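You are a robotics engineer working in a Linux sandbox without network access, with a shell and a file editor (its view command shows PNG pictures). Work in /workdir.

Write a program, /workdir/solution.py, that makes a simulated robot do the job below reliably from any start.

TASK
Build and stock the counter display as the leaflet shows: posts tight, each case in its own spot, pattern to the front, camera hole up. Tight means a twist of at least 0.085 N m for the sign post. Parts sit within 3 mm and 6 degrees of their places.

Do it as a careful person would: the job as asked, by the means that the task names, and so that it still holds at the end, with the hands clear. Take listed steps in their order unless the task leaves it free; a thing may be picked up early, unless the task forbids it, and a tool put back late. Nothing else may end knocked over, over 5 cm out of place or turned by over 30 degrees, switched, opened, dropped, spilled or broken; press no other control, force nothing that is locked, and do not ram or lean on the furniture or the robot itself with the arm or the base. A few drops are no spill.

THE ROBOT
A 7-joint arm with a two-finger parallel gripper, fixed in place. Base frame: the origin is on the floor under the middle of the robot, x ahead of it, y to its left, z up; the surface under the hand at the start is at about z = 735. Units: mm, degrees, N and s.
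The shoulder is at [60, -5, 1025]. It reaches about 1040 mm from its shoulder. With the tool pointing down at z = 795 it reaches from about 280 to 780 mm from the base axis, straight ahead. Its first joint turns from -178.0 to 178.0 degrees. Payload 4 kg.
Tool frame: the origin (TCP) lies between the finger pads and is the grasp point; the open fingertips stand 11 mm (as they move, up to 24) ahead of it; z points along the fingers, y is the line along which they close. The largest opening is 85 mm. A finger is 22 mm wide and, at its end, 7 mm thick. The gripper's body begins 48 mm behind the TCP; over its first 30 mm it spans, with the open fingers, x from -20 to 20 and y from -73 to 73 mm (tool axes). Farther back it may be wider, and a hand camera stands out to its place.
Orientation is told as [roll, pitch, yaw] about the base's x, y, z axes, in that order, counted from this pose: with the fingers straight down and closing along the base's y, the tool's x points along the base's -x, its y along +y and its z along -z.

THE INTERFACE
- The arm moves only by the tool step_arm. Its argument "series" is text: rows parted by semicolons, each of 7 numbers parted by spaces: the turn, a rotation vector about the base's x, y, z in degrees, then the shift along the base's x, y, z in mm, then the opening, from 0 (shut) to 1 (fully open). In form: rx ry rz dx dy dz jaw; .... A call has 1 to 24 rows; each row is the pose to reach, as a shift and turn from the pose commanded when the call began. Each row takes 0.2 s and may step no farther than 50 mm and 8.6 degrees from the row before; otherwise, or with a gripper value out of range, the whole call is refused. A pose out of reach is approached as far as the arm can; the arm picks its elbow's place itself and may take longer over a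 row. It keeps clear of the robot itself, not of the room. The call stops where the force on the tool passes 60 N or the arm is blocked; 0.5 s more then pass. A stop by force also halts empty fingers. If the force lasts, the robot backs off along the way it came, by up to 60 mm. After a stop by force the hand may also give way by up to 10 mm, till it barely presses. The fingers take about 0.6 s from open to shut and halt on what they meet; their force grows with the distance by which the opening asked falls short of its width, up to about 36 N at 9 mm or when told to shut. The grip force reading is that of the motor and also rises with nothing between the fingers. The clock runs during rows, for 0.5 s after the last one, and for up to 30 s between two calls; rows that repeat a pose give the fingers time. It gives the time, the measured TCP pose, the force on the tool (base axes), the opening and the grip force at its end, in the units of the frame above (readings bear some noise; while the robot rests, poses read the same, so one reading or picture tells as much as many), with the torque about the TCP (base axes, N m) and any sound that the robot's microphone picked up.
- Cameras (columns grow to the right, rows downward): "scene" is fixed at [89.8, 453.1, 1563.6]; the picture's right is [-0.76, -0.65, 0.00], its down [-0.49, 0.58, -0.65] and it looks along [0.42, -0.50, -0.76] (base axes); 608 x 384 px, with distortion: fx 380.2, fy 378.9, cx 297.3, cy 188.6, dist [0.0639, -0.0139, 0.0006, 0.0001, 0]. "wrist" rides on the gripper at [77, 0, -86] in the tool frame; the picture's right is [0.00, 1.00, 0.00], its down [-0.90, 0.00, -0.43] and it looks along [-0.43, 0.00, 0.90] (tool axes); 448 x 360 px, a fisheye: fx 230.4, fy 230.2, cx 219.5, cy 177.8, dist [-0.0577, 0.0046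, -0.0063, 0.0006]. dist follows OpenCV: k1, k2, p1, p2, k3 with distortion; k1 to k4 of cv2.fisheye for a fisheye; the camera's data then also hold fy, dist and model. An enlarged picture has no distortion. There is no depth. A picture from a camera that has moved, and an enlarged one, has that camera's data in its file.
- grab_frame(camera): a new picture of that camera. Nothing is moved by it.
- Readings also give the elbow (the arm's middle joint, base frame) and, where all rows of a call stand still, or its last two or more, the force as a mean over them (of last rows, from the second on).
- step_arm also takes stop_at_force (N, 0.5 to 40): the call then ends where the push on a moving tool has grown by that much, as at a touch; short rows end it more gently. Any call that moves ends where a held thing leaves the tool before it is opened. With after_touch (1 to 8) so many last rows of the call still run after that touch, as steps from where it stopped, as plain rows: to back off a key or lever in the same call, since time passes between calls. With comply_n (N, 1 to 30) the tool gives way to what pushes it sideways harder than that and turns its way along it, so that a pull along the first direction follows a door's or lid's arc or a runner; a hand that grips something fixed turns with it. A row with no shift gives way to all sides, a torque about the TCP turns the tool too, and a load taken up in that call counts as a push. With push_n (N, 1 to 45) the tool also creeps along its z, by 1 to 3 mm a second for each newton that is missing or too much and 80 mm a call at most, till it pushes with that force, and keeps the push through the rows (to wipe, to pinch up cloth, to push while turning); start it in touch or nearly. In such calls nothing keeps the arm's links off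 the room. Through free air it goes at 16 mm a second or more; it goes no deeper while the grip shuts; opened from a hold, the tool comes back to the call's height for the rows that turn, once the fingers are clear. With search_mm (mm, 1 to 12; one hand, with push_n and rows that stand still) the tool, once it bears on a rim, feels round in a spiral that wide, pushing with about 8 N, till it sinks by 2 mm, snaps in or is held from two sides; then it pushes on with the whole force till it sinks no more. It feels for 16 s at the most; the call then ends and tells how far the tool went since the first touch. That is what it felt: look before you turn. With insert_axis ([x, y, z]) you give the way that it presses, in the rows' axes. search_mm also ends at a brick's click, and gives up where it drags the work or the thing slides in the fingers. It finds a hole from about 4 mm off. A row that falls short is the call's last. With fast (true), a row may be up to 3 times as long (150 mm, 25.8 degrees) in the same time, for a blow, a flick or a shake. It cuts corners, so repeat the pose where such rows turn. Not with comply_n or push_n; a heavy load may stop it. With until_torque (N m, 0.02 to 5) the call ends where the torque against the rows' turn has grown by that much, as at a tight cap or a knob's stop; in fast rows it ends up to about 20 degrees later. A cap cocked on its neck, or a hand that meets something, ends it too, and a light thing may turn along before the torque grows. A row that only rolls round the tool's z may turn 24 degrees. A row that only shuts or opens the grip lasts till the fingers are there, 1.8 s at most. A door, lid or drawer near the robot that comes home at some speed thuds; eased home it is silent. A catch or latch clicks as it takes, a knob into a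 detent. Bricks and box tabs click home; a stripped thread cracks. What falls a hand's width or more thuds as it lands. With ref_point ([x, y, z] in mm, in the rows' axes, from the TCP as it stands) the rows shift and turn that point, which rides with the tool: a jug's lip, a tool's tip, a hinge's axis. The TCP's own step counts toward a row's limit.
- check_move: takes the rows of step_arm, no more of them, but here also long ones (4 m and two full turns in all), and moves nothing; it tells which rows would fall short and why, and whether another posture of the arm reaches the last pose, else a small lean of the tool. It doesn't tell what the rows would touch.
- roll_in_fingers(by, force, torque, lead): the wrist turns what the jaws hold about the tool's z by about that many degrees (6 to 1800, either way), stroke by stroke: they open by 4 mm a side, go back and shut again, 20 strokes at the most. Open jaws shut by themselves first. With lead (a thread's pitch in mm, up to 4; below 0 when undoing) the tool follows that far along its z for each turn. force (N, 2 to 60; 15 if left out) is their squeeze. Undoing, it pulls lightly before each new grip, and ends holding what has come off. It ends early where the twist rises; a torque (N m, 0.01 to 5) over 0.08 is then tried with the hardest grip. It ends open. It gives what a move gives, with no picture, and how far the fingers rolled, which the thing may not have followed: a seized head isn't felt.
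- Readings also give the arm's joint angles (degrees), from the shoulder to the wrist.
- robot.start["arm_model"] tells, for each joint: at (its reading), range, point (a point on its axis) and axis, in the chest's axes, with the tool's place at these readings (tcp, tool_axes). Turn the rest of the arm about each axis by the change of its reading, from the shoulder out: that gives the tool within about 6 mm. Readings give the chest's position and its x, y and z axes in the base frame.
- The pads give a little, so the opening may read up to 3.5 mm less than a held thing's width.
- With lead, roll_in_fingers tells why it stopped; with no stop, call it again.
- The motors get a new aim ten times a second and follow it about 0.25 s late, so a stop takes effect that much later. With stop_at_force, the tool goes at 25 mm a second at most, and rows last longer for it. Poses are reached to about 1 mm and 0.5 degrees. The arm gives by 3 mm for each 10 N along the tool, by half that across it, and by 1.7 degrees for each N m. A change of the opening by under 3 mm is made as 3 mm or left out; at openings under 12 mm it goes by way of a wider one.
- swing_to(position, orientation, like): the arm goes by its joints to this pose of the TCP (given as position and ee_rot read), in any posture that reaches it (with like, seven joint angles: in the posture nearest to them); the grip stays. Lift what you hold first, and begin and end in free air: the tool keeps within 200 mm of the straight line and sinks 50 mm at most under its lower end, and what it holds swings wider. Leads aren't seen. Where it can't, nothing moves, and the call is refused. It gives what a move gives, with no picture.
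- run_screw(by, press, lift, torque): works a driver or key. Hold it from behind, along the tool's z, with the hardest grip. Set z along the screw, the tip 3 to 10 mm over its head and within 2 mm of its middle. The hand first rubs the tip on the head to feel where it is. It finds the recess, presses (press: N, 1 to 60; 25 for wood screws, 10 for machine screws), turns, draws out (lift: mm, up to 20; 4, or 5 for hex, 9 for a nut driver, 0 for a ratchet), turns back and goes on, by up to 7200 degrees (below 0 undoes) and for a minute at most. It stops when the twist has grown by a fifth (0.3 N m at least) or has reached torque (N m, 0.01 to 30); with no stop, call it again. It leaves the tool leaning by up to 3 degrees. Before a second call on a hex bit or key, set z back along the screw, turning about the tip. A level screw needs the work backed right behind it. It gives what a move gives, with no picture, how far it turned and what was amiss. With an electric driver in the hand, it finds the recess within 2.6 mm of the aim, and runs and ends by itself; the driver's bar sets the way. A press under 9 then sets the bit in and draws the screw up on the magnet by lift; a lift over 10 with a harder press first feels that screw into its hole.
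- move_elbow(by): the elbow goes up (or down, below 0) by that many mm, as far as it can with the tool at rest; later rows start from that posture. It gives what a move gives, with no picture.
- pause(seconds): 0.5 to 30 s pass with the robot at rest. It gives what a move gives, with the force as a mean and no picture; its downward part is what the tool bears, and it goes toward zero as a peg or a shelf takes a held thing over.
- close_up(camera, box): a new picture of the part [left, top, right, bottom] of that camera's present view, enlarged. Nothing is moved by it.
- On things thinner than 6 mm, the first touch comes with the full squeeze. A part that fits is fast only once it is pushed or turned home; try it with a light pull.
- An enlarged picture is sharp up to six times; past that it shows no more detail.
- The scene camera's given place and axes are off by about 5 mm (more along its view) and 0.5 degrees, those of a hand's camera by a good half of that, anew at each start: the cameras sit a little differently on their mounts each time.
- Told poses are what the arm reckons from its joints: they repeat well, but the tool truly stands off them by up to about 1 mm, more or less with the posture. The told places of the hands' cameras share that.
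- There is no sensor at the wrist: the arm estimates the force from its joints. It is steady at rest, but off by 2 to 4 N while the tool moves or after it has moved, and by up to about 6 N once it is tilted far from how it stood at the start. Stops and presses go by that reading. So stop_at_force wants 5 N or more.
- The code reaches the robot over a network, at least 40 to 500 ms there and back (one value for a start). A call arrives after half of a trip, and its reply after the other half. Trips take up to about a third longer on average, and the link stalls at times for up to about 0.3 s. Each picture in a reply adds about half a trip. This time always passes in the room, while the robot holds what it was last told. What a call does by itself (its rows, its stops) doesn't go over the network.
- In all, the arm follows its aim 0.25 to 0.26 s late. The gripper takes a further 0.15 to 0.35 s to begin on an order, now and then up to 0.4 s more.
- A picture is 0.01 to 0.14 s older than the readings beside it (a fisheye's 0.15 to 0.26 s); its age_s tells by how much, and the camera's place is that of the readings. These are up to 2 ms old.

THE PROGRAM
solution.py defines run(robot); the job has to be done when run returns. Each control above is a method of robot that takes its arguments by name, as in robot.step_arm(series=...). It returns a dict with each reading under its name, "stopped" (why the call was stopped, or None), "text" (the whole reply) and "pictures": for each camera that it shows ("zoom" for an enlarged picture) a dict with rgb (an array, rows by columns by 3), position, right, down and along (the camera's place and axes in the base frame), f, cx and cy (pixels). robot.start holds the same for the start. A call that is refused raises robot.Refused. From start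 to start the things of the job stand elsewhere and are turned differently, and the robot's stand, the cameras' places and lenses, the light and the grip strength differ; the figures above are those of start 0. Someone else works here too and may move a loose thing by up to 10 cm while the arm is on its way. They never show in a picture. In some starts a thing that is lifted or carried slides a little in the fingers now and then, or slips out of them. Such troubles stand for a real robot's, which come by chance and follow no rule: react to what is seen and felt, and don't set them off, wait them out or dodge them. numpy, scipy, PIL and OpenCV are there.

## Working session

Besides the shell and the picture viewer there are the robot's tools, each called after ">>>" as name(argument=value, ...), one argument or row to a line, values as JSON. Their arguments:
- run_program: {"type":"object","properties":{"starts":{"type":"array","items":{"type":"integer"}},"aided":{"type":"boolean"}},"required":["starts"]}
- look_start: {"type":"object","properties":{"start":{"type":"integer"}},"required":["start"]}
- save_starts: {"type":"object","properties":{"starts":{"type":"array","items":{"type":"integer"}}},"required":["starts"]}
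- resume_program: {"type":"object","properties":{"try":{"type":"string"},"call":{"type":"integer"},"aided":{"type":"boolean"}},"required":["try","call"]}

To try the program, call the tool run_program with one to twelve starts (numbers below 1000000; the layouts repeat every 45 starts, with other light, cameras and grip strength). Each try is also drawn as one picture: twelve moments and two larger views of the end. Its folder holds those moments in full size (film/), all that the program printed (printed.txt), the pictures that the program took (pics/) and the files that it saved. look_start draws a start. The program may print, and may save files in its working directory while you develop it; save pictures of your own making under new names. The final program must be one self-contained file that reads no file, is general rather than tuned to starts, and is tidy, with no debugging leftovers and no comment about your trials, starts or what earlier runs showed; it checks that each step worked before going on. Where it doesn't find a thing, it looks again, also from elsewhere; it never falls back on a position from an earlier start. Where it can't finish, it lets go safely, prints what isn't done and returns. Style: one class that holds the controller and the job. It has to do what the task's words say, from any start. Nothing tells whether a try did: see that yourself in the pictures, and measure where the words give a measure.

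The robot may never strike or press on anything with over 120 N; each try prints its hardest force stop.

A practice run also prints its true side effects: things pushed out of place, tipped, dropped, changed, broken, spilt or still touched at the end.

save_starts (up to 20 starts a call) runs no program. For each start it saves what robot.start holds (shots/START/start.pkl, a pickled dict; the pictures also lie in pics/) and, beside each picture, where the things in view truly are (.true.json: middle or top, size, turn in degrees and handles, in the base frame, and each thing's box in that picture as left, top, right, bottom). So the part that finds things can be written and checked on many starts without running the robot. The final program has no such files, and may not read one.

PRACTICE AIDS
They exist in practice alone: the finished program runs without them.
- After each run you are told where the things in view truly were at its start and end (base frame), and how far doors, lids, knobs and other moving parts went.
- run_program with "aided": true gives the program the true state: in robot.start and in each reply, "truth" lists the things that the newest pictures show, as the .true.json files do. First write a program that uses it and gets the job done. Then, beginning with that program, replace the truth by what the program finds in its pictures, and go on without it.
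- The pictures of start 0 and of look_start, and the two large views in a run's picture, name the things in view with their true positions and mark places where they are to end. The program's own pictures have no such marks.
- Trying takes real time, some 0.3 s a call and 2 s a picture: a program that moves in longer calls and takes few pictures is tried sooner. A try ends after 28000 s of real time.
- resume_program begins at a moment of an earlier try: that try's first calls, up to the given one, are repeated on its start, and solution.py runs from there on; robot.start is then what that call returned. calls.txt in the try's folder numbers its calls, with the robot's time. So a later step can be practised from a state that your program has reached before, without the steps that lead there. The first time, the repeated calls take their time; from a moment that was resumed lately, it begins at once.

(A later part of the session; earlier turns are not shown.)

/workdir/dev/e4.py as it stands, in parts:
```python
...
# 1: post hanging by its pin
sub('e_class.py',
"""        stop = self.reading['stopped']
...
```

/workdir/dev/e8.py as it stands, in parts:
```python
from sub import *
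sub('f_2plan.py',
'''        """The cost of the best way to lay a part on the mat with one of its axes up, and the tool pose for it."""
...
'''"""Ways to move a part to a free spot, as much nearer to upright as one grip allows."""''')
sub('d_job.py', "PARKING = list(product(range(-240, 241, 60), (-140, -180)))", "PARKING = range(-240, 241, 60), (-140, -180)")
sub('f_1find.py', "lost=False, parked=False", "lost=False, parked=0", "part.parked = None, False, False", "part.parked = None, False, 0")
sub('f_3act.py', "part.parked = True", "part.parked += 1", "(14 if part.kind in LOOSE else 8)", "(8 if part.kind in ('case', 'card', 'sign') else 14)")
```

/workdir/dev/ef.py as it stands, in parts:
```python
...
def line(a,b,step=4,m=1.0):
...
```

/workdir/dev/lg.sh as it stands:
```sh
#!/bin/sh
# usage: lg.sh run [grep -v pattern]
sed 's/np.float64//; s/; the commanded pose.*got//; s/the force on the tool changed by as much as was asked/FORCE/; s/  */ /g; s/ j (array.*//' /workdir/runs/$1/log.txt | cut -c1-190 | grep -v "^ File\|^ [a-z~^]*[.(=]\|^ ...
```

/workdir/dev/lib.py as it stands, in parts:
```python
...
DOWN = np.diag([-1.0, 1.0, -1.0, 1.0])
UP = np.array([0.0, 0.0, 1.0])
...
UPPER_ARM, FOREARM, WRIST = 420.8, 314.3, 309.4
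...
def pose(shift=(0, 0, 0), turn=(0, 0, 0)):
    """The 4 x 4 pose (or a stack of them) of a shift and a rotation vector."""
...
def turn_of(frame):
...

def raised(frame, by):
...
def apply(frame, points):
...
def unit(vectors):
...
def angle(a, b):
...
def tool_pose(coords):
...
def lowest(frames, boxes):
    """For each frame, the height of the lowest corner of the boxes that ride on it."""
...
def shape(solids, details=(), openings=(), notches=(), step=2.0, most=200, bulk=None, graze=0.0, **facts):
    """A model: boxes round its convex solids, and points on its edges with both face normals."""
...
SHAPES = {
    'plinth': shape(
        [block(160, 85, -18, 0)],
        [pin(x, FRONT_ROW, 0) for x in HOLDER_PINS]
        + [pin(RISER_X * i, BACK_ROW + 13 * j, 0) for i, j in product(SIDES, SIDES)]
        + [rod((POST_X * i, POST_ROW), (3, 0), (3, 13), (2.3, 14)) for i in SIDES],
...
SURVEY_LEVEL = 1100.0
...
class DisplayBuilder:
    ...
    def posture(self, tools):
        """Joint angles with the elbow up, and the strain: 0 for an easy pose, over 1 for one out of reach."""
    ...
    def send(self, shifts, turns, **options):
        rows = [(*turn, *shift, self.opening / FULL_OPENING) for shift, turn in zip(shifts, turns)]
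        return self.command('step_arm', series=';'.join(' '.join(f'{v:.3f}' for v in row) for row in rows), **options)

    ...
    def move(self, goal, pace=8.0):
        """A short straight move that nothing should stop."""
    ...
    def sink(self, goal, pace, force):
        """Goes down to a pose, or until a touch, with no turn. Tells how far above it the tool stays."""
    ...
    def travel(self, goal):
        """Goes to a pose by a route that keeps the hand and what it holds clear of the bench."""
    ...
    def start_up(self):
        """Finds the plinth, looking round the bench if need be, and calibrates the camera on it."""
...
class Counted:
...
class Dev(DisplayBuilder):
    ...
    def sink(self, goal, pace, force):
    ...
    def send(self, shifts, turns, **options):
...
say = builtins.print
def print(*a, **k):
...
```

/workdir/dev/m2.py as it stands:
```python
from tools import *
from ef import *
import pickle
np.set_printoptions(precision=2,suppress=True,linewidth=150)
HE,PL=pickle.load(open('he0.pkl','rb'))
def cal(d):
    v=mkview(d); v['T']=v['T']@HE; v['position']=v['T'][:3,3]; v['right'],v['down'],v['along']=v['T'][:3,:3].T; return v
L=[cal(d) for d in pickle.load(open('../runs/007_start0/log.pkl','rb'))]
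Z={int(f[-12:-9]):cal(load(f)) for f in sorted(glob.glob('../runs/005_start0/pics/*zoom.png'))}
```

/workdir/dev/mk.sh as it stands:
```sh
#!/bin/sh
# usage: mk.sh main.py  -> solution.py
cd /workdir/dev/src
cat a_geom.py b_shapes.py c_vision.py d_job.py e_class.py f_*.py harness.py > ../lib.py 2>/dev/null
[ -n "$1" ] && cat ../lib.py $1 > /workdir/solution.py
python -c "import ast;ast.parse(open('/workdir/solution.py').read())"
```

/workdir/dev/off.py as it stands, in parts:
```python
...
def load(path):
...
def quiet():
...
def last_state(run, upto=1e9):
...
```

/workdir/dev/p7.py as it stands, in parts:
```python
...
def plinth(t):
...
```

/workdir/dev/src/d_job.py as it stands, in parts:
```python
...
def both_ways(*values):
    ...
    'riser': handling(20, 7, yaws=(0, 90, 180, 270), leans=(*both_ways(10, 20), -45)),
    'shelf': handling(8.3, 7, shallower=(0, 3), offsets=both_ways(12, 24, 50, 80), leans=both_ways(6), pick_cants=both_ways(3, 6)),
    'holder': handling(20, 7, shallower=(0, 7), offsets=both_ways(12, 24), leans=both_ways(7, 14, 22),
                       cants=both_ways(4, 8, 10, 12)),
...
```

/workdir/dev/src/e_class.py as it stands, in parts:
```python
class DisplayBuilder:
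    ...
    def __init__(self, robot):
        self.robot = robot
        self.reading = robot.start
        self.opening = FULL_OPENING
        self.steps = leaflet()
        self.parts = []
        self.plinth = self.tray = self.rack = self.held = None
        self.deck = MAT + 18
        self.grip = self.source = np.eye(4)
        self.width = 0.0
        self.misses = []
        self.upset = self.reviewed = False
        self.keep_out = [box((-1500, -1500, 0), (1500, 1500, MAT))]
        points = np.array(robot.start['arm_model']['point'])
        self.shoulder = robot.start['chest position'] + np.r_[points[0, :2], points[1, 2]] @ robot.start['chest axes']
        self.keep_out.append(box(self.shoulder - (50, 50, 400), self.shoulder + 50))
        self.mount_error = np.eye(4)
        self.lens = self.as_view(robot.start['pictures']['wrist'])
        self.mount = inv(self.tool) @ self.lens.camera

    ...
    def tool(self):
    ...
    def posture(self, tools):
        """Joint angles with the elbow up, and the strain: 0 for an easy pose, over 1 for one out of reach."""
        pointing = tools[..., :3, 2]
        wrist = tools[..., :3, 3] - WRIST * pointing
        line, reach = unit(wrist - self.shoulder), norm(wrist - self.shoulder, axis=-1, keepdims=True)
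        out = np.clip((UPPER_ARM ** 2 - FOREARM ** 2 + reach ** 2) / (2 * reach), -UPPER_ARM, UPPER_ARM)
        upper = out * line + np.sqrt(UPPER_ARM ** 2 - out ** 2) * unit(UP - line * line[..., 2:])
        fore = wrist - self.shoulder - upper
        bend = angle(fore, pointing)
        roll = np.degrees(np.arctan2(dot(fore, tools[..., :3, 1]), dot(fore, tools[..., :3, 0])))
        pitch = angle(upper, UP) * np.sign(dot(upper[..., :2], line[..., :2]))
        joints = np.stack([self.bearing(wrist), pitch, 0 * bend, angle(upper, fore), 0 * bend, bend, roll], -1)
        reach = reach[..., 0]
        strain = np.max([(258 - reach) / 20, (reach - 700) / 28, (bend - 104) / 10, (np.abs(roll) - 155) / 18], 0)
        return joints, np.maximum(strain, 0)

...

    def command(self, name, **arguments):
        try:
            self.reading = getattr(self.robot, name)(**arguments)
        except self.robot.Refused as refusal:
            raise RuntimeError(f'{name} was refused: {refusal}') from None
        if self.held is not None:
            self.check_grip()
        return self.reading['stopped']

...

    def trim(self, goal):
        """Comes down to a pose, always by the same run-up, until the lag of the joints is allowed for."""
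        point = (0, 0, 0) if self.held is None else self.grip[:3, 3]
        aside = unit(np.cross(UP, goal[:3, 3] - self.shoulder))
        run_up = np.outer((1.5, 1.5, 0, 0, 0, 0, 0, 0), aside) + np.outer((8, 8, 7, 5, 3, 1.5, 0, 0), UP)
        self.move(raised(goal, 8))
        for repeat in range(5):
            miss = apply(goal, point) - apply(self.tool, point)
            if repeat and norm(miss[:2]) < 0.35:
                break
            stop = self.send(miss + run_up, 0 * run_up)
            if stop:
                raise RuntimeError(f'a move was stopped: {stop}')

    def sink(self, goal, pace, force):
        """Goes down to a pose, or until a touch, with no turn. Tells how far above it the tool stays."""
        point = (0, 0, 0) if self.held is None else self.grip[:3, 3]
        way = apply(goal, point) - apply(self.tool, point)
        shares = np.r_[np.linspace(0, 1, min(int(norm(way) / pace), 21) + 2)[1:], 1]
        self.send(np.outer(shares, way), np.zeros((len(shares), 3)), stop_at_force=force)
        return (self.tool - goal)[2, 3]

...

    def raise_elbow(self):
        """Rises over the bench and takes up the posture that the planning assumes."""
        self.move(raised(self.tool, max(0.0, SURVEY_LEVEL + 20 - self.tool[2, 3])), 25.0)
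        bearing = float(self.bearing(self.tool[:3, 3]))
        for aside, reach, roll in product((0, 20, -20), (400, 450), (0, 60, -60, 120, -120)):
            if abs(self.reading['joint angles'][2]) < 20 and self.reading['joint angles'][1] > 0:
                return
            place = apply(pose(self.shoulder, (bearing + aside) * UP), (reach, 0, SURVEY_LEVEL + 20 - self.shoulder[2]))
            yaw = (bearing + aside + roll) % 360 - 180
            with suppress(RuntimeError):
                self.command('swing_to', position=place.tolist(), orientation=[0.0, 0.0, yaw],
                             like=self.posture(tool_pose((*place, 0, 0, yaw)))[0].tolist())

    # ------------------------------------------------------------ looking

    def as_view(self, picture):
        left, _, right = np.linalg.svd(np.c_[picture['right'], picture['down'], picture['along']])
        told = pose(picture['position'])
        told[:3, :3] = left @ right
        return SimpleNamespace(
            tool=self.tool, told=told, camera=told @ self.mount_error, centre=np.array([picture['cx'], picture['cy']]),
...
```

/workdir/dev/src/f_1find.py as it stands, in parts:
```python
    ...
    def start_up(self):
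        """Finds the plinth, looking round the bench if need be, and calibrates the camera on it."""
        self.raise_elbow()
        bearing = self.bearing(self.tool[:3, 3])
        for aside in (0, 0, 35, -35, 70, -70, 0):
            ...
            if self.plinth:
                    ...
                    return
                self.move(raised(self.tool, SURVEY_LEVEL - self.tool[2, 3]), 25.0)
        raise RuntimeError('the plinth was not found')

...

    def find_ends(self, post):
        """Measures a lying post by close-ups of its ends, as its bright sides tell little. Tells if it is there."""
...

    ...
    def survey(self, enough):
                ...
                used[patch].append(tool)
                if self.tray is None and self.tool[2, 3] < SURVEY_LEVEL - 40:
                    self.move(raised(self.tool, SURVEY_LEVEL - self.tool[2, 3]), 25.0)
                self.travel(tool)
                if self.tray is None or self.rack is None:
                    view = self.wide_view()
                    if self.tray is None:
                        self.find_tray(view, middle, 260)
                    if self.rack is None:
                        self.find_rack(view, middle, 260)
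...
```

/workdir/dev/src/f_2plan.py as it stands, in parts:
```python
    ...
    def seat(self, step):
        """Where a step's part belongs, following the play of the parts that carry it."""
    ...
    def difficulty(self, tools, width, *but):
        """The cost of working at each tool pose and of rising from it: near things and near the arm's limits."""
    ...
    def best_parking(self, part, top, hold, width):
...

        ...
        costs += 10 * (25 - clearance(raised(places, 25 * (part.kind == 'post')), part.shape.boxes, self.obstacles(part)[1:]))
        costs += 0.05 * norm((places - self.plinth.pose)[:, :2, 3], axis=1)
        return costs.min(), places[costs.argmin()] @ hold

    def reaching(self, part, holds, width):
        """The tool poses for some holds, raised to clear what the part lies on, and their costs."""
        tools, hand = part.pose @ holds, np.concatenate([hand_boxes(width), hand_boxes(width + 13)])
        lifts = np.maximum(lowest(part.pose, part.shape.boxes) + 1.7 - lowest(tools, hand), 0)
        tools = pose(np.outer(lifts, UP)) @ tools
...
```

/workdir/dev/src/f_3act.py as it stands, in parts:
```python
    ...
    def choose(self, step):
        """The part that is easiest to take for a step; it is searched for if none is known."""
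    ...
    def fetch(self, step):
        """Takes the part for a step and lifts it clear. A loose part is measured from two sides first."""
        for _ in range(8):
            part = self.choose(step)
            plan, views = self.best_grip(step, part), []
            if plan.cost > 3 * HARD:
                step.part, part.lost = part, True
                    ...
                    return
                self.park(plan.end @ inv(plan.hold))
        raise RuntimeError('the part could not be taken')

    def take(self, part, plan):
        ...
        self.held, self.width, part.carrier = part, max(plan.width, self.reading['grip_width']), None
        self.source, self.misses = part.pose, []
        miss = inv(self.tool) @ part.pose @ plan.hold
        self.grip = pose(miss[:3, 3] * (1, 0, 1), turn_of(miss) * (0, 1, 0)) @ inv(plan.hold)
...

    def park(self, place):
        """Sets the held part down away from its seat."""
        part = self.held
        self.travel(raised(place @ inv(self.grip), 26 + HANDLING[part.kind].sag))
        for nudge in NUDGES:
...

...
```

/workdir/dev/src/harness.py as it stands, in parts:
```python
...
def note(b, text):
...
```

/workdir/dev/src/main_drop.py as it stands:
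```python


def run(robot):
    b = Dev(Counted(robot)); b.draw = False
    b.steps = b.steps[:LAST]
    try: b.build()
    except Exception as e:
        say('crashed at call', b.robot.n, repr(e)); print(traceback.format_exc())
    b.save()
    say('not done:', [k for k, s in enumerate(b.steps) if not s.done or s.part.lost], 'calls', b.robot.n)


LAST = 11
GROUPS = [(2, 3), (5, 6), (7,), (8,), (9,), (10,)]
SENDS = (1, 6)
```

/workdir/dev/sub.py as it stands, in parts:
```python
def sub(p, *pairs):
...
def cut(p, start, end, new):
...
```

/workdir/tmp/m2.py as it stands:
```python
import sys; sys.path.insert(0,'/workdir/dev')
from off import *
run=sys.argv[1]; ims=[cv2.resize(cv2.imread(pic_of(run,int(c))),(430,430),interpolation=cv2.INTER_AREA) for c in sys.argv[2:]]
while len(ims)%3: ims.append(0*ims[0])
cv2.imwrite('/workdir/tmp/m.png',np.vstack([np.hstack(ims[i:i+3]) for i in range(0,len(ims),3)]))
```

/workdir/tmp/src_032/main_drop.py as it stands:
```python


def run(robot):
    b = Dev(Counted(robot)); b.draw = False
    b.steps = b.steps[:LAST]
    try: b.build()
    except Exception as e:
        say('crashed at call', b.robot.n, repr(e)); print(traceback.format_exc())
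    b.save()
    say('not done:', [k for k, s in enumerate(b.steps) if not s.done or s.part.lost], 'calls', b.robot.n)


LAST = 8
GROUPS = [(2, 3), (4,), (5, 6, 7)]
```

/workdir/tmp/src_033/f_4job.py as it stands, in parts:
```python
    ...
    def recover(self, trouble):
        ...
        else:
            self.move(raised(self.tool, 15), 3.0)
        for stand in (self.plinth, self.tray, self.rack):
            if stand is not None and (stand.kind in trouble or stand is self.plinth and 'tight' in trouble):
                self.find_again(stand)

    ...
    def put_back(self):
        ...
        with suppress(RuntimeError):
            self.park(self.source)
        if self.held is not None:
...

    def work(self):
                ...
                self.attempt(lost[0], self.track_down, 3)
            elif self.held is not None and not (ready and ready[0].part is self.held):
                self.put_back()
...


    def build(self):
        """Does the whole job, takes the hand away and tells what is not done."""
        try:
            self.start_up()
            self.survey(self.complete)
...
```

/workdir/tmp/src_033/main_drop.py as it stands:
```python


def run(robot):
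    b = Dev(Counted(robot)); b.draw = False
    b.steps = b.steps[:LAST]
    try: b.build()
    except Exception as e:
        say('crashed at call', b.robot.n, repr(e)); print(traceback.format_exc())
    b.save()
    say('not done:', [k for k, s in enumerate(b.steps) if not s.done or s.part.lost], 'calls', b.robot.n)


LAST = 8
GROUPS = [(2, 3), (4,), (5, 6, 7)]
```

```bash
cd /workdir/dev; cat > src/main_trim.py <<'EOF'


def run(robot):
    b = Dev(Counted(robot)); b.draw = False
    b.start_up()
    rng = np.random.default_rng(1)
    res = {}
    for trial in range(10):
        goal = b.plinth.pose @ pose((rng.uniform(-100, 100), rng.uniform(-30, 30), 330), 180 * UP * (trial % 2)) @ DOWN @ pose(turn=(rng.uniform(-5, 5), rng.uniform(-7, 7), 0))
        if b.posture(goal)[1] > 0.5: goal = goal @ pose(turn=180 * UP)
        for variant in range(4):
            b.travel(raised(goal, 40) @ pose(rng.uniform(-20, 20, 3), rng.uniform(-3, 3, 3)))
            b.move(raised(goal, 8))
            aside = unit(np.cross(UP, goal[:3, 3] - b.shoulder))
            run_up = np.outer((1.5, 1.5, 0, 0, 0, 0, 0, 0), aside) + np.outer((8, 8, 7, 5, 3, 1.5, 0, 0), UP)
            twist = np.outer((1, 1, 0.5, 0, 0, 0, 0, 0), [(0, 0, 0), (0, 0, 0), (0, 0, 1.0), (0, 0, -1.0)][variant])
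            rows = []
            for repeat in range(4):
                miss = (goal - b.tool)[:3, 3]; turn = turn_of(goal @ inv(b.tool)) * (variant > 0)
                b.send(miss + run_up, turn + twist)
                rows.append(np.r_[(goal - b.tool)[:3, 3], turn_of(goal @ inv(b.tool))])
            b.sink(raised(goal, -8), 1.2, 6)
            rows.append(np.r_[(raised(goal, -8) - b.tool)[:3, 3], turn_of(goal @ inv(b.tool))])
            res.setdefault(variant, []).append(rows)
            print(trial, variant, np.array(rows)[:, 5], b.reading['joint angles'])
    for v, r in res.items():
        r = np.array(r); rms = np.sqrt((r ** 2).mean(0))
        say(v, 'xy', norm(rms[:, :2], axis=1), 'tilt', norm(rms[:, 3:5], axis=1), 'yaw', rms[:, 5])
EOF
./mk.sh main_trim.py
```

```text
(no output)
```

>>> run_program(
  starts=[2,0],
)

```text
start 2: the program ran to its end; ended at 750 s after 306 calls; force stops 0; side effects: none; picture: runs/039_start2/film.png
truly, at the start (base frame, mm): display plinth middle [438.0, 375.0, 756.0], turned -45.0 degrees; white riser middle [457.0, 125.0, 774.0], turned -25.0 degrees; white riser middle [547.0, 16.0, 774.0], turned -38.0 degrees; display shelf middle [329.0, 265.0, 749.0], turned -45.0 degrees; header sign middle [697.0, 131.0, 782.0], turned 45.0 degrees; yellow price card middle [562.0, 159.0, 770.0], turned -45.0 degrees; red offer card middle [598.0, 194.0, 770.0], turned -45.0 degrees; purple case holder middle [148.0, 424.0, 754.0], turned -45.0 degrees; teal wave phone case middle [158.0, 624.0, 822.0], turned -45.0 degrees; purple case holder middle [184.0, 460.0, 754.0], turned -45.0 degrees; orange dotted phone case middle [51.0, 518.0, 822.0], turned -45.0 degrees; purple case holder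 middle [219.0, 495.0, 754.0], turned -45.0 degrees; yellow star phone case middle [193.0, 660.0, 822.0], turned -45.0 degrees; purple case holder middle [255.0, 530.0, 754.0], turned -45.0 degrees; white heart phone case middle [87.0, 553.0, 822.0], turned -45.0 degrees; purple case holder middle [349.0, 652.0, 753.0], turned -99.0 degrees
truly, at the end (base frame, mm): display plinth middle [438.0, 375.0, 756.0], turned -45.0 degrees; white riser middle [457.0, 125.0, 774.0], turned -25.0 degrees; white riser middle [547.0, 16.0, 774.0], turned -38.0 degrees; display shelf middle [329.0, 265.0, 749.0], turned -45.0 degrees; header sign middle [697.0, 131.0, 782.0], turned 45.0 degrees; yellow price card middle [562.0, 159.0, 770.0], turned -45.0 degrees; red offer card middle [598.0, 194.0, 770.0], turned -45.0 degrees; purple case holder middle [148.0, 424.0, 754.0], turned -45.0 degrees; teal wave phone case middle [158.0, 624.0, 822.0], turned -45.0 degrees; purple case holder middle [184.0, 460.0, 754.0], turned -45.0 degrees; orange dotted phone case middle [51.0, 518.0, 822.0], turned -45.0 degrees; purple case holder middle [219.0, 495.0, 754.0], turned -45.0 degrees; yellow star phone case middle [193.0, 660.0, 822.0], turned -45.0 degrees; purple case holder middle [255.0, 530.0, 754.0], turned -45.0 degrees; white heart phone case middle [87.0, 553.0, 822.0], turned -45.0 degrees; purple case holder middle [349.0, 652.0, 753.0], turned -99.0 degrees
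0 xy [0.62 0.35 0.4  0.34 0.51] tilt [0.26 0.28 0.26 0.28 0.27] yaw [0.2  0.2  0.2  0.21 0.2 ]
1 xy [0.51 0.48 0.46 0.4  0.5 ] tilt [0.3  0.31 0.22 0.2  0.2 ] yaw [0.21 0.13 0.16 0.24 0.27]
2 xy [0.62 0.59 0.47 0.5  0.44] tilt [0.3  0.34 0.26 0.3  0.29] yaw [0.22 0.14 0.16 0.15 0.17]
3 xy [0.58 0.56 0.45 0.35 0.55] tilt [0.25 0.23 0.28 0.27 0.25] yaw [0.24 0.21 0.19 0.16 0.16]

start 0: the program ran to its end; ended at 745 s after 307 calls; force stops 0; side effects: none; picture: runs/039_start0/film.png
truly, at the start (base frame, mm): display plinth middle [475.0, -95.0, 756.0], turned -90.0 degrees; white riser middle [285.0, -403.0, 774.0], turned -167.0 degrees; white riser middle [270.0, -295.0, 774.0], turned -40.0 degrees; display shelf middle [320.0, -95.0, 749.0], turned -90.0 degrees; header sign middle [485.0, -450.0, 782.0], turned 0.0 degrees; yellow price card middle [410.0, -335.0, 770.0], turned -90.0 degrees; red offer card middle [460.0, -335.0, 770.0], turned -90.0 degrees; purple case holder middle [305.0, 145.0, 754.0], turned -90.0 degrees; teal wave phone case middle [453.0, 280.0, 822.0], turned -90.0 degrees; purple case holder middle [355.0, 145.0, 754.0], turned -90.0 degrees; orange dotted phone case middle [303.0, 280.0, 822.0], turned -90.0 degrees; purple case holder middle [405.0, 145.0, 754.0], turned -90.0 degrees; yellow star phone case middle [503.0, 280.0, 822.0], turned -90.0 degrees; purple case holder middle [466.0, 127.0, 754.0], turned 95.0 degrees; white heart phone case middle [353.0, 280.0, 822.0], turned -90.0 degrees; purple case holder middle [707.0, -73.0, 748.0], turned 80.0 degrees
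truly, at the end (base frame, mm): display plinth middle [475.0, -95.0, 756.0], turned -90.0 degrees; white riser middle [285.0, -403.0, 774.0], turned -167.0 degrees; white riser middle [270.0, -295.0, 774.0], turned -40.0 degrees; display shelf middle [320.0, -95.0, 749.0], turned -90.0 degrees; header sign middle [485.0, -450.0, 782.0], turned 0.0 degrees; yellow price card middle [410.0, -335.0, 770.0], turned -90.0 degrees; red offer card middle [460.0, -335.0, 770.0], turned -90.0 degrees; purple case holder middle [305.0, 145.0, 754.0], turned -90.0 degrees; teal wave phone case middle [453.0, 280.0, 822.0], turned -90.0 degrees; purple case holder middle [355.0, 145.0, 754.0], turned -90.0 degrees; orange dotted phone case middle [303.0, 280.0, 822.0], turned -90.0 degrees; purple case holder middle [405.0, 145.0, 754.0], turned -90.0 degrees; yellow star phone case middle [503.0, 280.0, 822.0], turned -90.0 degrees; purple case holder middle [466.0, 127.0, 754.0], turned 95.0 degrees; white heart phone case middle [353.0, 280.0, 822.0], turned -90.0 degrees; purple case holder middle [707.0, -73.0, 748.0], turned 80.0 degrees
0 xy [0.56 0.38 0.43 0.47 0.36] tilt [0.24 0.23 0.26 0.24 0.26] yaw [0.2  0.21 0.2  0.2  0.2 ]
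1 xy [0.59 0.41 0.43 0.32 0.43] tilt [0.21 0.22 0.21 0.28 0.29] yaw [0.2  0.23 0.18 0.26 0.26]
2 xy [0.43 0.31 0.34 0.35 0.4 ] tilt [0.24 0.22 0.21 0.24 0.24] yaw [0.2  0.16 0.12 0.11 0.11]
3 xy [0.59 0.46 0.46 0.52 0.52] tilt [0.22 0.21 0.18 0.19 0.19] yaw [0.22 0.1  0.09 0.16 0.16]
```

```bash
cd /workdir/dev; grep -h "^[0-9] [0-3] \[" ../runs/039_start2/log.txt | cut -c1-48 | paste - - - - | sed 's/  */ /g'; grep -h "^[0-9] [0-3] \[" ../runs/039_start0/log.txt | cut -c1-48 | paste - - - - | sed 's/  */ /g' | sed 's/\] \[[^\t]*/]/g' | head -5
```

```text
0 0 [0.17 0.17 0.17 0.17 0.17] [31.0, 34.3, -20.	0 1 [ 0.09 0.16 0.16 -0.31 -0.31] [31.1, 34.3,	0 2 [-0.17 0.2 -0.03 0.06 0.05] [30.9, 34.5,	0 3 [ 0.16 -0.23 -0.03 0.17 0.17] [30.7, 34.5,
1 0 [-0.24 -0.24 -0.24 -0.25 -0.24] [54.7, 36.2,	1 1 [-0.01 0.06 0. 0. 0. ] [54.7, 35.8,	1 2 [-0.05 -0.19 0.07 0.07 0.17] [54.5, 36.1,	1 3 [ 0.56 -0.32 0.19 -0.14 -0.14] [54.2, 36.2,
2 0 [-0.11 -0.11 -0.11 -0.11 -0.11] [31.4, 41.0,	2 1 [ 0.38 -0.12 -0.12 -0.11 -0.11] [31.4, 40.9,	2 2 [-0.21 0.08 0.09 -0.22 -0.22] [30.9, 40.6,	2 3 [ 0.09 0.08 -0.32 0.18 0.18] [30.9, 40.6,
3 0 [0.09 0.09 0.09 0.09 0.09] [42.8, 26.2, 15.6	3 1 [-0.22 -0.19 0.2 0.2 0.2 ] [42.5, 26.0,	3 2 [-0.09 0.09 -0.11 -0.06 -0.06] [43.7, 25.8,	3 3 [ 0.07 -0.28 0.19 -0.21 -0.21] [43.4, 26.1,
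4 0 [-0.05 -0.05 -0.05 -0.05 -0.05] [44.5, 37.8,	4 1 [ 0.15 0.15 0.18 -0.35 -0.35] [44.5, 37.8,	4 2 [-0.22 0.14 -0.04 -0.05 -0.15] [44.5, 37.9,	4 3 [-0.02 0.05 0.04 -0.02 -0.02] [44.6, 38.1,
5 0 [-0.08 -0.09 -0.08 -0.08 -0.08] [57.0, 34.4,	5 1 [-0.33 0.17 0.13 -0.37 -0.37] [56.6, 34.3,	5 2 [-0.26 0.05 -0.16 0.11 0.11] [56.7, 34.3,	5 3 [-0.15 -0.13 0.01 0.26 0.26] [56.5, 34.1,
6 0 [-0.28 -0.28 -0.28 -0.28 -0.28] [45.7, 40.8,	6 1 [-0.28 0.12 0.12 -0.38 -0.38] [45.5, 40.7,	6 2 [-0.38 -0.08 0.41 -0.38 -0.38] [45.4, 40.6,	6 3 [ 0.12 -0.28 0.12 0. 0. ] [51.4, 39.4,
7 0 [-0.15 -0.15 -0.15 -0.15 -0.15] [55.5, 35.0,	7 1 [ 0.13 0.15 -0.35 0.15 0.15] [55.2, 34.8,	7 2 [-0.17 -0.23 0.15 -0.07 -0.07] [54.7, 35.1,	7 3 [ 0.15 -0.25 0.22 -0.13 -0.13] [54.4, 34.4,
8 0 [-0.32 -0.32 -0.32 -0.32 -0.32] [48.7, 33.7,	8 1 [ 0.08 0.01 0.08 0.08 -0.42] [49.2, 33.5,	8 2 [ 0.15 -0.09 -0.07 0.1 0.09] [48.8, 33.9,	8 3 [ 0.27 -0.21 0.36 -0.01 -0.01] [48.6, 33.8,
9 0 [0.32 0.32 0.32 0.32 0.32] [53.1, 36.7, 19.0	9 1 [0.02 0.03 0.02 0.03 0.03] [54.3, 36.5, 21.3	9 2 [-0.27 0.12 -0.08 -0.07 -0.07] [53.8, 36.4,	9 3 [ 0.32 -0.08 0.02 0.23 0.23] [53.9, 36.4,
0 0 [-0.02 -0.02 -0.02 -0.02 -0.02]	0 1 [-0.25 0.25 -0.24 0.26 0.26]	0 2 [-0.15 -0.04 -0.04 -0.04 -0.04]	0 3 [ 0.35 -0. -0.04 0.16 0.16]
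1 0 [-0.14 -0.14 -0.14 -0.14 -0.14]	1 1 [ 0.17 0.17 0.17 -0.33 -0.32]	1 2 [-0.13 0.17 0.07 -0.13 -0.13]	1 3 [-0.04 0.07 0.1 -0.25 -0.25]
2 0 [-0.12 -0.12 -0.12 -0.12 -0.12]	2 1 [-0.12 0.28 0.28 -0.22 -0.22]	2 2 [-0.02 -0.02 0.28 -0.22 -0.22]	2 3 [ 0.18 0.08 0.08 -0.02 -0.02]
3 0 [0.09 0.09 0.09 0.09 0.09]	3 1 [ 0.19 -0.31 0.22 -0.31 -0.31]	3 2 [-0.11 -0.11 0. -0.01 -0.01]	3 3 [0.09 0.1 0. 0.11 0.11]
4 0 [0.36 0.36 0.36 0.36 0.36]	4 1 [ 0.16 0.12 0.05 -0.41 -0.41]	4 2 [-0.41 0.14 -0.02 0.06 0.06]	4 3 [-0.26 0.05 0.07 -0.03 -0.03]
```

```bash
cd /workdir/dev; cat > e9.py <<'EOF'
from sub import *
cut('e_class.py', "    def trim(self, goal):", "    def sink(self", '''    def trim(self, goal):
        """Comes down to a pose, always by the same run-up, until the lag of the joints is allowed for."""
        point = (0, 0, 0) if self.held is None else self.grip[:3, 3]
        aside = unit(np.cross(UP, goal[:3, 3] - self.shoulder))
        run_up = np.outer((1.5, 1.5, 0, 0, 0, 0, 0, 0), aside) + np.outer((8, 8, 7, 5, 3, 1.5, 0, 0), UP)
        self.move(raised(goal, 8))
        for repeat in range(9):
            yaw = turn_of(goal @ inv(self.tool))[2]
            askew = self.held is not None and abs(yaw) > 0.08 + 0.03 * repeat
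            turns = np.outer(yaw + np.array((1, 1, 0.5, 0, 0, 0, 0, 0)), UP) * askew
            miss = apply(goal, point) - self.tool[:3, 3] - (pose(turn=turns[-1]) @ self.tool)[:3, :3] @ point
            if repeat and not askew and norm(miss[:2]) < 0.3 + 0.025 * repeat:
                break
            stop = self.send(miss + run_up, turns)
            if stop:
                raise RuntimeError(f'a move was stopped: {stop}')

''')
sub('d_job.py', "leans=both_ways(6), pick_cants=both_ways(3, 6)),", "leans=both_ways(6),\n                      pick_cants=both_ways(3, 6), play=2.0),")
EOF
python e9.py; ./lg.sh 038_start18 "fit#.* plinth" | awk '/found \[-206/,0' | grep -v "fit#.*holder 0.[0-6]\|=== step . holder purple check\|inspected\|fit#.*post" | sed -n 8,42p | cut -c1-170
```

```text
=== step 0 post None check
=== step 10 holder purple install
 [750] fit#416 holder 0.78 d=[ 0.16 -0.07 -0.06 0.04 -0.02 0.02] -> [206.92 438.91 752.67 71.36 65.39 65.69]
 [750] fit#417 holder 0.78 d=[-0.16 0.07 -0.06 -0.04 0.02 0.02] -> [206.92 438.92 752.67 -66.65 72.74 -73.1 ]
 [750] fit#418 holder 0.97 d=[-0.05 -0.01 0.01 0.02 -0.01 -0.01] -> [232.86 436.53 752.87 67.07 -73.22 -72.76]
 [750] fit#419 holder 0.97 d=[ 0.02 0.01 0.01 -0. 0. -0. ] -> [232.86 436.51 752.86 -71.84 -65.8 65.47]
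 [750] fit#420 holder 0.78 d=[-0.16 0.08 -0.06 -0.08 0.02 0.02] -> [206.92 438.92 752.67 -66.65 72.74 -73.1 ]
 [750] fit#421 holder 0.79 d=[ 0.15 -0.08 -0.06 0.08 -0.01 0.01] -> [206.92 438.91 752.67 71.36 65.39 65.69]
 [750] fit#422 holder 0.97 d=[ 0.02 0.02 0.01 0.03 -0. 0. ] -> [232.86 436.51 752.86 -71.84 -65.8 65.47]
 [750] fit#423 holder 0.97 d=[-0.04 -0.02 0.01 -0.02 -0.01 -0.01] -> [232.86 436.53 752.87 67.07 -73.22 -72.76]
 [750] fit#424 holder 0.97 d=[-0.09 -0.04 -0.04 -0.03 -0.01 0.01] -> [232.85 436.55 752.84 -71.82 -65.79 65.47]
 [750] fit#425 holder 0.97 d=[ 0.08 0.05 -0.04 0.06 0. 0. ] -> [232.86 436.56 752.86 67.06 -73.21 -72.77]
 [750] fit#426 holder 0.78 d=[-0.05 0.02 -0.01 -0.01 0.01 0.01] -> [206.91 438.97 752.65 -66.65 72.75 -73.1 ]
 [750] fit#427 holder 0.78 d=[ 0.04 -0.02 -0.01 0.01 -0.01 0.01] -> [206.91 438.96 752.65 71.37 65.39 65.69]
 [750] fit#428 holder 0.97 d=[-0.03 -0.02 -0.01 -0.01 -0. 0. ] -> [232.86 436.52 752.86 -71.83 -65.8 65.47]
 take holder purple hold [ -0.44 -14.59 13. 63.61 -63.67 -45.03] cost 234.7 parks tool [219.8 437.22 767.37 44.81 -4.16 85.14]
 NOTE cost 234 parks
 sank, left -0.6 F [-2.3, 0.0, 2.7]
 taken width 26.0 force [-2.2, -0.8, 1.2] [45.3, 42.4, -15.9, 141.6, -163.8, 44.0, 15.5]
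 [760] fit#429 holder 0.75 d=[-1.01 0.05 -0.25 -0.08 0. 0.01] -> [ 351.97 294.54 831.83 99.94 42.29 -100.11]
 sank, left 1.9 F [0.1, -0.5, 7.2]
 let go at [ -0.36 -127.38 30.02 69.29 69.2 -69.33] F [0.1, -0.5, 7.2]
 [776] fit#430 holder 0.79 d=[-0.1 -0.11 -0.08 -0.41 0. 0.06] -> [334.76 274.88 787.98 -36.53 84.6 36.27]
 [776] fit#431 holder 0.79 d=[ 0.11 0.12 -0.09 0.41 0. 0.06] -> [334.76 274.88 787.99 -99.89 -43.13 -99.82]
 [776] fit#432 holder 0.84 d=[ 0. 0. -0. 0. 0.01 0. ] -> [352.68 293.84 787.83 35.89 -84.63 36.26]
 [776] fit#433 holder 0.84 d=[-0. 0.01 0.01 0. 0.01 -0. ] -> [ 352.68 293.83 787.84 100.01 42.41 -100.01]
 [776] fit#434 holder 0.79 d=[ 0.11 0.11 -0.09 0.42 0.01 0.06] -> [334.76 274.89 787.98 -99.89 -43.14 -99.81]
 [776] fit#435 holder 0.79 d=[-0.1 -0.11 -0.09 -0.41 -0.01 0.06] -> [334.76 274.89 787.98 -36.53 84.6 36.27]
 [776] fit#436 holder 0.84 d=[-0. 0.01 0.01 0. 0.02 -0.01] -> [ 352.68 293.83 787.84 100.01 42.41 -100.01]
 [776] fit#437 holder 0.84 d=[ 0. -0. -0. 0. -0. 0.] -> [352.68 293.84 787.83 35.89 -84.64 36.26]
 [776] fit#438 holder 0.84 d=[-0.1 0.1 -0.08 -0.41 -0. 0.06] -> [352.68 293.81 787.85 35.92 -84.65 36.26]
 [776] fit#439 holder 0.85 d=[ 0.1 -0.1 -0.07 0.4 0.01 0.05] -> [ 352.67 293.8 787.86 100. 42.45 -100. ]
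 [776] fit#440 holder 0.80 d=[-0. -0.01 -0.01 -0. -0. 0. ] -> [334.76 274.85 788. -36.53 84.59 36.29]
 [776] fit#441 holder 0.80 d=[ 0. 0.01 -0.01 0. 0. 0. ] -> [334.76 274.85 788. -99.87 -43.14 -99.81]
 [776] fit#442 holder 0.84 d=[ 0.02 -0.01 -0.02 0.02 -0.01 0.01] -> [ 352.68 293.82 787.84 100. 42.42 -100.02]
```

```bash
cd /workdir/dev; ./lg.sh 038_start18 "fit#.* plinth" | awk '/\[776\] fit#442/,0' | sed -n 2,22p | cut -c1-170; grep "close_up" ../runs/038_start18/calls.txt | cut -d' ' -f1 | awk '$1>770 && $1<830' | tr '\n' ' '; grep " step_arm " ../runs/038_start18/moves.txt | awk '$1>777 && $1<800' | cut -c1-100 | sed 's/step_arm//'; python ../tmp/m2.py 038_start18 $(grep "close_up" ../runs/038_start18/calls.txt | cut -d' ' -f1 | awk '$1>770' | head -6)
```

```text
 take holder purple hold [-38.38 0. 30.15 -0. -44.91 180. ] cost 206.8 parks tool [342.05 265.49 824.02 51.94 -4.29 58.9 ]
 NOTE cost 206 parks
 sank, left -0.4 F [-2.2, -0.2, 2.8]
 taken width 24.1 force [-2.5, 0.5, 0.9] [-37.1, 56.3, -63.2, 139.6, -151.6, 6.3, 24.9]
 [791] fit#443 holder 0.64 d=[ 0.91 -0.04 -3.5 -0.48 0.01 0.47] -> [341.55 292.1 804.8 11.26 26.94 96.76]
 NOTE caught 52
 sank, left 52.0 F [-2.6, 1.0, 1.3]
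 [799] fit#444 holder 0.97 d=[-0.26 0.13 0.55 0.02 0. 0.04] -> [338.15 288.41 788.74 11.93 24.93 95.8 ]
 NOTE caught 40
 sank, left 40.1 F [-1.6, 1.0, 2.1]
 [807] fit#445 holder 0.99 d=[-0.26 0.04 -0.4 0.04 0. -0.02] -> [337.53 286.82 776.71 10.65 25.72 94.67]
 NOTE caught 32
 sank, left 32.0 F [-2.5, -0.2, 2.7]
 [815] fit#446 holder 0.94 d=[ 0.28 0.07 0.4 0.05 0.01 -0.04] -> [340.97 287.32 767.64 9.54 26.17 93.96]
 NOTE caught 26
 sank, left 25.5 F [-2.4, 0.4, 3.0]
 [822] fit#447 holder 0.99 d=[-0.2 -0.27 0.04 0.04 0. -0.13] -> [342.8 284.07 760.46 8.15 26.56 93.4 ]
 NOTE caught 27
 sank, left 26.7 F [-2.4, -0.2, 2.4]
 [827] fit#448 holder 0.96 d=[ 0.03 -0.04 -0.1 0. 0. -0.02] -> [345.54 284.77 761.79 7.63 26.24 93.5 ]
 NOTE caught 22
772 776 791 799 807 815 822 827 778  1984.9 [341.6, 265.4, 857.7] [29.3, -45.1, 46.6] [-1.9, -0.6, 1.7] 36.4 [-36.2, 58.2, -
779  1986.2 [341.7, 265.3, 858.8] [29.9, -44.8, 46.2] [-1.2, -0.3, 1.7] 36.4 [-36.5, 58.2, -
780  1988.5 [342.7, 265.9, 849.5] [29.9, -44.8, 46.2] [-1.6, -0.5, 2.9] 36.4 [-35.0, 58.7, -
781  1990.8 [341.7, 265.3, 850.0] [29.9, -44.8, 46.2] [-1.8, 0.4, 3.3] 36.4 [-35.1, 58.6, -5
782  1993.1 [342.1, 265.5, 850.1] [29.9, -44.8, 46.2] [-1.4, 0.2, 2.6] 36.4 [-35.1, 58.5, -5
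783  1995.8 [341.6, 265.6, 823.6] [29.9, -44.8, 46.2] [-2.2, -0.2, 2.8] 36.4 [-32.1, 61.6, -
784  1997.3 [341.6, 265.6, 823.6] [29.9, -44.8, 46.3] [-1.9, -1.6, 2.5] 24.1 [-32.1, 61.6, -
785  2001.4 [342.1, 265.3, 868.2] [29.9, -44.8, 46.2] [-2.5, 0.5, 0.9] 24.1 [-37.1, 56.3, -6
786  2005.3 [341.7, 265.4, 867.8] [-26.1, -40.7, 132.9] [-2.2, 0.7, 1.1] 24.1 [-38.8, 64.6, 
787  2009.2 [341.8, 265.6, 868.0] [-43.4, -7.9, -169.4] [-2.9, -0.7, 1.9] 24.1 [-35.5, 81.7,
789  2015.3 [357.4, 261.8, 843.0] [-36.2, 25.3, -116.7] [-3.6, -0.1, 1.9] 24.1 [-29.3, 94.7,
790  2017.7 [359.9, 260.5, 836.4] [-29.7, 33.1, -99.8] [-1.6, -0.2, 0.8] 24.1 [-5.6, 124.0, 
792  2019.4 [357.8, 260.8, 836.7] [-29.0, 33.2, -98.9] [-2.0, 0.0, 1.1] 24.1 [-5.6, 123.8, -
793  2020.2 [356.9, 260.9, 833.4] [-29.1, 33.2, -99.0] [-1.9, 0.6, 1.5] 24.1 [-5.7, 124.3, -
794  2021.1 [355.7, 259.8, 829.5] [-29.1, 33.1, -99.4] [-2.6, 0.7, 0.6] 24.1 [-6.1, 124.9, -
795  2022.0 [356.0, 260.0, 827.0] [-29.1, 33.1, -99.5] [-2.6, 0.8, 1.4] 24.1 [-6.2, 125.2, -
796  2023.0 [355.0, 260.1, 824.2] [-29.0, 32.6, -99.4] [-2.3, 0.6, 1.0] 24.1 [-6.2, 125.2, -
797  2023.8 [355.2, 259.9, 821.7] [-29.0, 32.6, -99.9] [-2.6, 0.2, 1.3] 24.1 [-6.4, 125.6, -
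798  2025.1 [354.2, 258.7, 818.4] [-29.0, 32.6, -99.9] [-2.6, 1.0, 1.3] 24.1 [-6.7, 126.1, -
```

View /workdir/tmp/m.png

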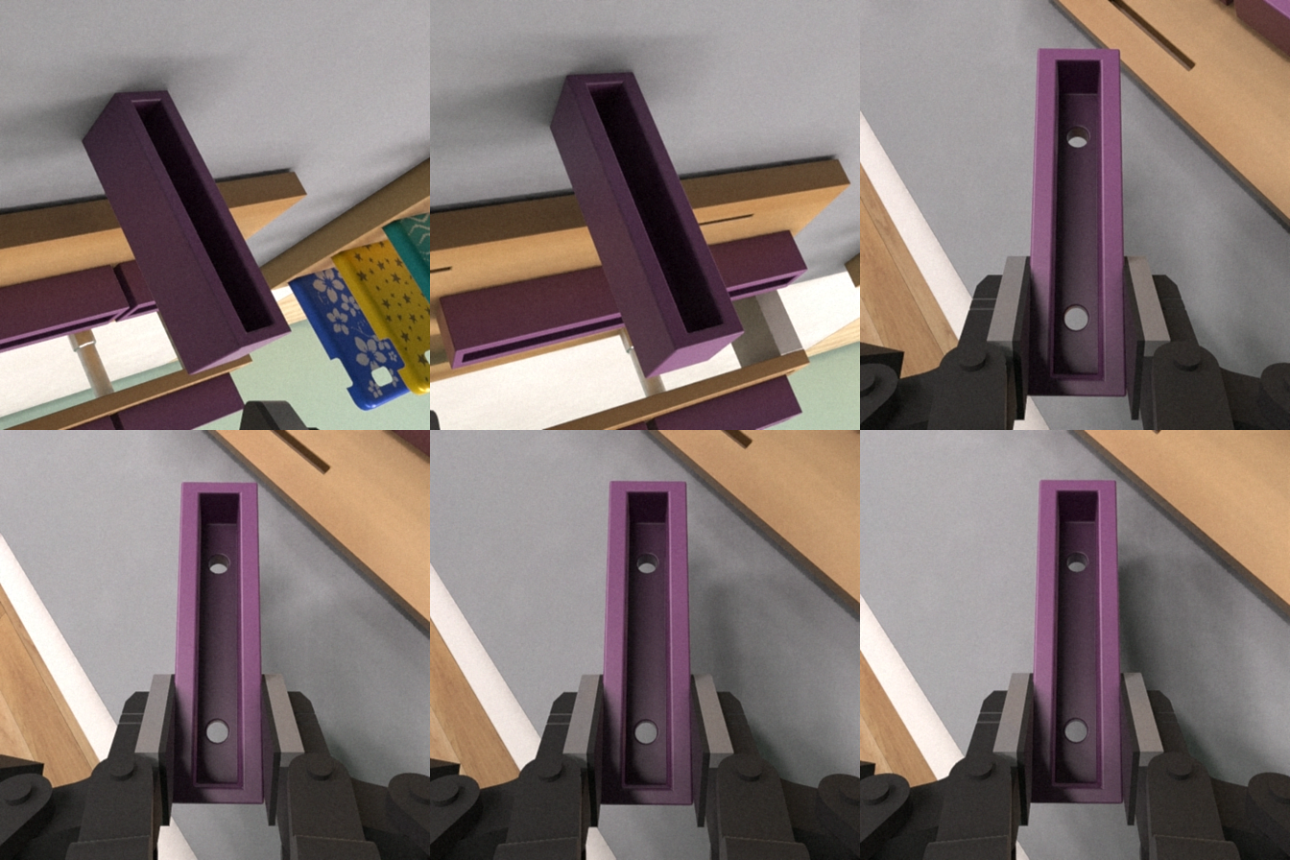

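```bash
cd /workdir/dev; ./mk.sh main_drop.py; cat > t38.py <<'EOF'
from off import *
import re
quiet()
for run in sorted(glob.glob('/workdir/runs/03[378]_*')):
    name=os.path.basename(run); b=last_state(name); rows=[]
    for l in open(run+'/moves.txt'):
        a=re.findall(r'\[[^\]]*\]',l)
        if len(a)<4: continue
        b.reading.update(position=eval(a[0]),ee_rot=eval(a[1])); J=eval(a[3]); T=b.tool
        pointing=T[:3,2]; wrist=T[:3,3]-WRIST*pointing; line,reach=unit(wrist-b.shoulder),norm(wrist-b.shoulder)
        out=np.clip((UPPER_ARM**2-FOREARM**2+reach**2)/(2*reach),-UPPER_ARM,UPPER_ARM); upper=out*line+np.sqrt(UPPER_ARM**2-out**2)*unit(UP-line*line[2]); fore=wrist-b.shoulder-upper
        rows.append((int(l.split()[0]),angle(np.cross(fore,pointing),np.cross(upper,fore)),angle(fore,pointing),reach,*J))
    R=np.array(rows)[3:]
    bad=R[(np.abs(R[:,8])>75)|(np.abs(R[:,6])>60)|(R[:,1]>75)]
    segs=np.split(bad,np.nonzero(np.diff(bad[:,0])>6)[0]+1) if len(bad) else []
    print(name,'twist max %.0f'%R[:,1].max(),'j3 %.0f j5 %.0f'%(np.abs(R[:,6]).max(),np.abs(R[:,8]).max()),' | '.join('%d-%d tw%.0f b%.0f r%.0f j3 %.0f j5 %.0f'%(s[0,0],s[-1,0],s[:,1].max(),s[:,2].min(),s[:,3].min(),np.abs(s[:,6]).max(),np.abs(s[:,8]).max()) for s in segs[:7]))
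EOF
python t38.py
```

```text
033_start0 twist max 165 j3 47 j5 54 776-782 tw165 b1 r261 j3 13 j5 44
033_start1 twist max 95 j3 52 j5 98 308-318 tw95 b55 r240 j3 26 j5 98
033_start10 twist max 173 j3 72 j5 91 426-440 tw91 b52 r290 j3 28 j5 91 | 490-490 tw44 b74 r541 j3 72 j5 21 | 1411-1426 tw173 b3 r254 j3 24 j5 43
033_start12 twist max 161 j3 64 j5 74 115-115 tw0 b54 r518 j3 61 j5 45 | 710-710 tw14 b22 r326 j3 64 j5 56 | 755-763 tw161 b2 r304 j3 21 j5 70
033_start13 twist max 167 j3 53 j5 71 848-849 tw167 b3 r268 j3 9 j5 54
033_start14 twist max 159 j3 70 j5 60 201-201 tw0 b56 r528 j3 70 j5 50 | 1059-1076 tw159 b1 r313 j3 15 j5 59
033_start6 twist max 59 j3 48 j5 78 746-747 tw59 b3 r359 j3 7 j5 78
033_start9 twist max 108 j3 129 j5 167 768-818 tw108 b6 r275 j3 129 j5 167
037_start1 twist max 24 j3 48 j5 28 
037_start2 twist max 139 j3 109 j5 171 59-146 tw139 b10 r330 j3 109 j5 171
037_start3 twist max 24 j3 46 j5 24 
037_start4 twist max 30 j3 54 j5 42 
037_start5 twist max 24 j3 41 j5 30 
037_start8 twist max 103 j3 63 j5 104 205-215 tw103 b51 r258 j3 63 j5 104
038_start0 twist max 118 j3 56 j5 120 395-400 tw90 b52 r261 j3 16 j5 90 | 523-542 tw118 b43 r279 j3 14 j5 120
038_start16 twist max 89 j3 57 j5 89 451-451 tw83 b30 r259 j3 5 j5 83 | 458-464 tw89 b52 r262 j3 1 j5 89 | 633-642 tw88 b52 r263 j3 9 j5 88
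038_start17 twist max 100 j3 49 j5 99 138-147 tw100 b48 r256 j3 8 j5 99
038_start18 twist max 158 j3 149 j5 176 485-506 tw117 b9 r285 j3 57 j5 114 | 528-528 tw119 b8 r265 j3 26 j5 47 | 540-541 tw115 b6 r341 j3 13 j5 49 | 745-1059 tw158 b16 r233 j3 149 j5 176
038_start2 twist max 103 j3 60 j5 106 818-831 tw103 b49 r255 j3 60 j5 106
038_start8 twist max 61 j3 46 j5 68 
```

```bash
cd /workdir/dev; cat > e10.py <<'EOF'
from sub import *
cut('e_class.py', "    def raise_elbow(self):", "    # ------------------------------------------------------------ looking", '''    def raise_elbow(self, slack=75):
        """If the arm has strayed from the posture that the planning assumes, takes it up well above the bench."""
        level = SURVEY_LEVEL + self.tool[2, 3] - lowest(self.tool, self.load()[[0, -1]])
        bearing = float(self.bearing(self.tool[:3, 3]))
        for aside, reach, roll in product((0, 20, -20), (400, 450), (0, 60, -60, 120, -120)):
            joints = self.reading['joint angles']
            if joints[1] > 0 and abs(joints[2]) < slack and abs(joints[4]) < 130:
                return
            self.rise_to(level)
            place = apply(pose(self.shoulder, (bearing + aside) * UP), (reach, 0, level - self.shoulder[2]))
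            yaw = (bearing + aside + roll) % 360 - 180
            with suppress(RuntimeError):
                self.command('swing_to', position=place.tolist(), orientation=[0.0, 0.0, yaw],
                             like=self.posture(tool_pose((*place, 0, 0, yaw)))[0].tolist())

''')
sub('e_class.py',
'''    def trim(self, goal):
''', '''    def rise_to(self, level):
        if self.tool[2, 3] < level - 10:
            self.move(raised(self.tool, level - self.tool[2, 3]), 25.0)

    def trim(self, goal):
''',
'''            if stop:
                raise RuntimeError(f'a move was stopped: {stop}')

    def sink''', '''            if stop or (repeat > 2 and norm(miss) > 6):
                raise RuntimeError(f'a move was stopped: {stop or "the arm falls short"}')

    def sink''',
'''        strain = np.max([(258 - reach) / 20, (reach - 700) / 28, (bend - 104) / 10, (np.abs(roll) - 155) / 18], 0)
''', '''        twist = angle(np.cross(fore, pointing), np.cross(upper, fore)) * (bend > 12)
        strain = np.max([(258 - reach) / 20, (reach - 700) / 28, (bend - 104) / 10, (np.abs(roll) - 155) / 18,
                         (twist - 70) / 115], 0)
''',
"self.upset = self.reviewed = False", "self.upset = self.reviewed = self.parking = False")
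sub('f_1find.py', '''        self.raise_elbow()
''', '''        self.rise_to(SURVEY_LEVEL + 20)
        self.raise_elbow(20)
''',
'''                self.move(raised(self.tool, SURVEY_LEVEL - self.tool[2, 3]), 25.0)
        raise''', '''                self.rise_to(SURVEY_LEVEL)
        raise''',
'''                if self.tray is None and self.tool[2, 3] < SURVEY_LEVEL - 40:
                    self.move(raised(self.tool, SURVEY_LEVEL - self.tool[2, 3]), 25.0)
''', '''                if self.tray is None:
                    self.rise_to(SURVEY_LEVEL - 10)
''')
sub('f_3act.py', '''        for _ in range(8):
            part = self.choose(step)
''', '''        for _ in range(8):
            self.raise_elbow()
            part = self.choose(step)
''',
'''                self.park(plan.end @ inv(plan.hold))
''', '''                self.park()
''',
'''        self.source, self.misses = part.pose, []
''', '''        self.spare_place = plan.end @ inv(plan.hold) if plan.parks else part.pose
        self.parking, self.misses = plan.parks, []
''',
'''    def park(self, place):
        """Sets the held part down away from its seat."""
        part = self.held
''', '''    def park(self):
        """Sets the held part down away from its seat."""
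        part, place = self.held, self.spare_place
''')
sub('e_class.py', "self.grip = self.source = np.eye(4)", "self.grip = self.spare_place = np.eye(4)")
sub('f_4job.py', "self.park(self.source)", "self.park()",
'''            self.move(raised(self.tool, 15), 3.0)
''', '''            self.move(raised(self.tool, 15), 3.0)
        self.raise_elbow()
''',
"elif self.held is not None and not (ready and ready[0].part is self.held):", "elif self.held is not None and (self.parking or not ready or ready[0].part is not self.held):",
"""                return


    def build""", """                return

    def build""")
sub('f_2plan.py', '''        costs += 0.05 * norm((places - self.plinth.pose)[:, :2, 3], axis=1)
''', '''        costs += 0.05 * norm((places - self.plinth.pose)[:, :2, 3], axis=1)
        if top[2] == 0:
            across, ahead = np.cross(top, UP), -unit(top + UP)
            again = pose(part.shape.corners.mean(0) + top * (abs(top) @ part.shape.corners[-1]) - 10 * ahead)
            again[:3, :3] = np.c_[np.cross(across, ahead), across, ahead]
            costs += np.minimum(*[self.difficulty(places @ again @ pose(turn=turn * UP), 30, part) for turn in (0, 180)]) / 2
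''')
sub('harness.py', "    def find_ends(", """    def command(self, name, **arguments):
        if name == 'swing_to' and self.plinth is not None: note(self, 'swing %s' % self.reading['joint angles'][1:5])
        return super().command(name, **arguments)

    def find_ends(""")
EOF
python e10.py; ./mk.sh main_drop.py; python - <<'EOF'
from off import *
for k in ('holder','riser','post','shelf'): print(k, SHAPES[k].corners[-1], SHAPES[k].corners.mean(0))
EOF
```

```text
holder [47.3 11.9 26. ] [ 0.  0. 13.]
riser [23.  9. 60.] [ 0.  0. 30.]
post [  9.   9. 257.] [  0.    0.  128.5]
shelf [160.    22.75  10.  ] [0. 0. 5.]
```

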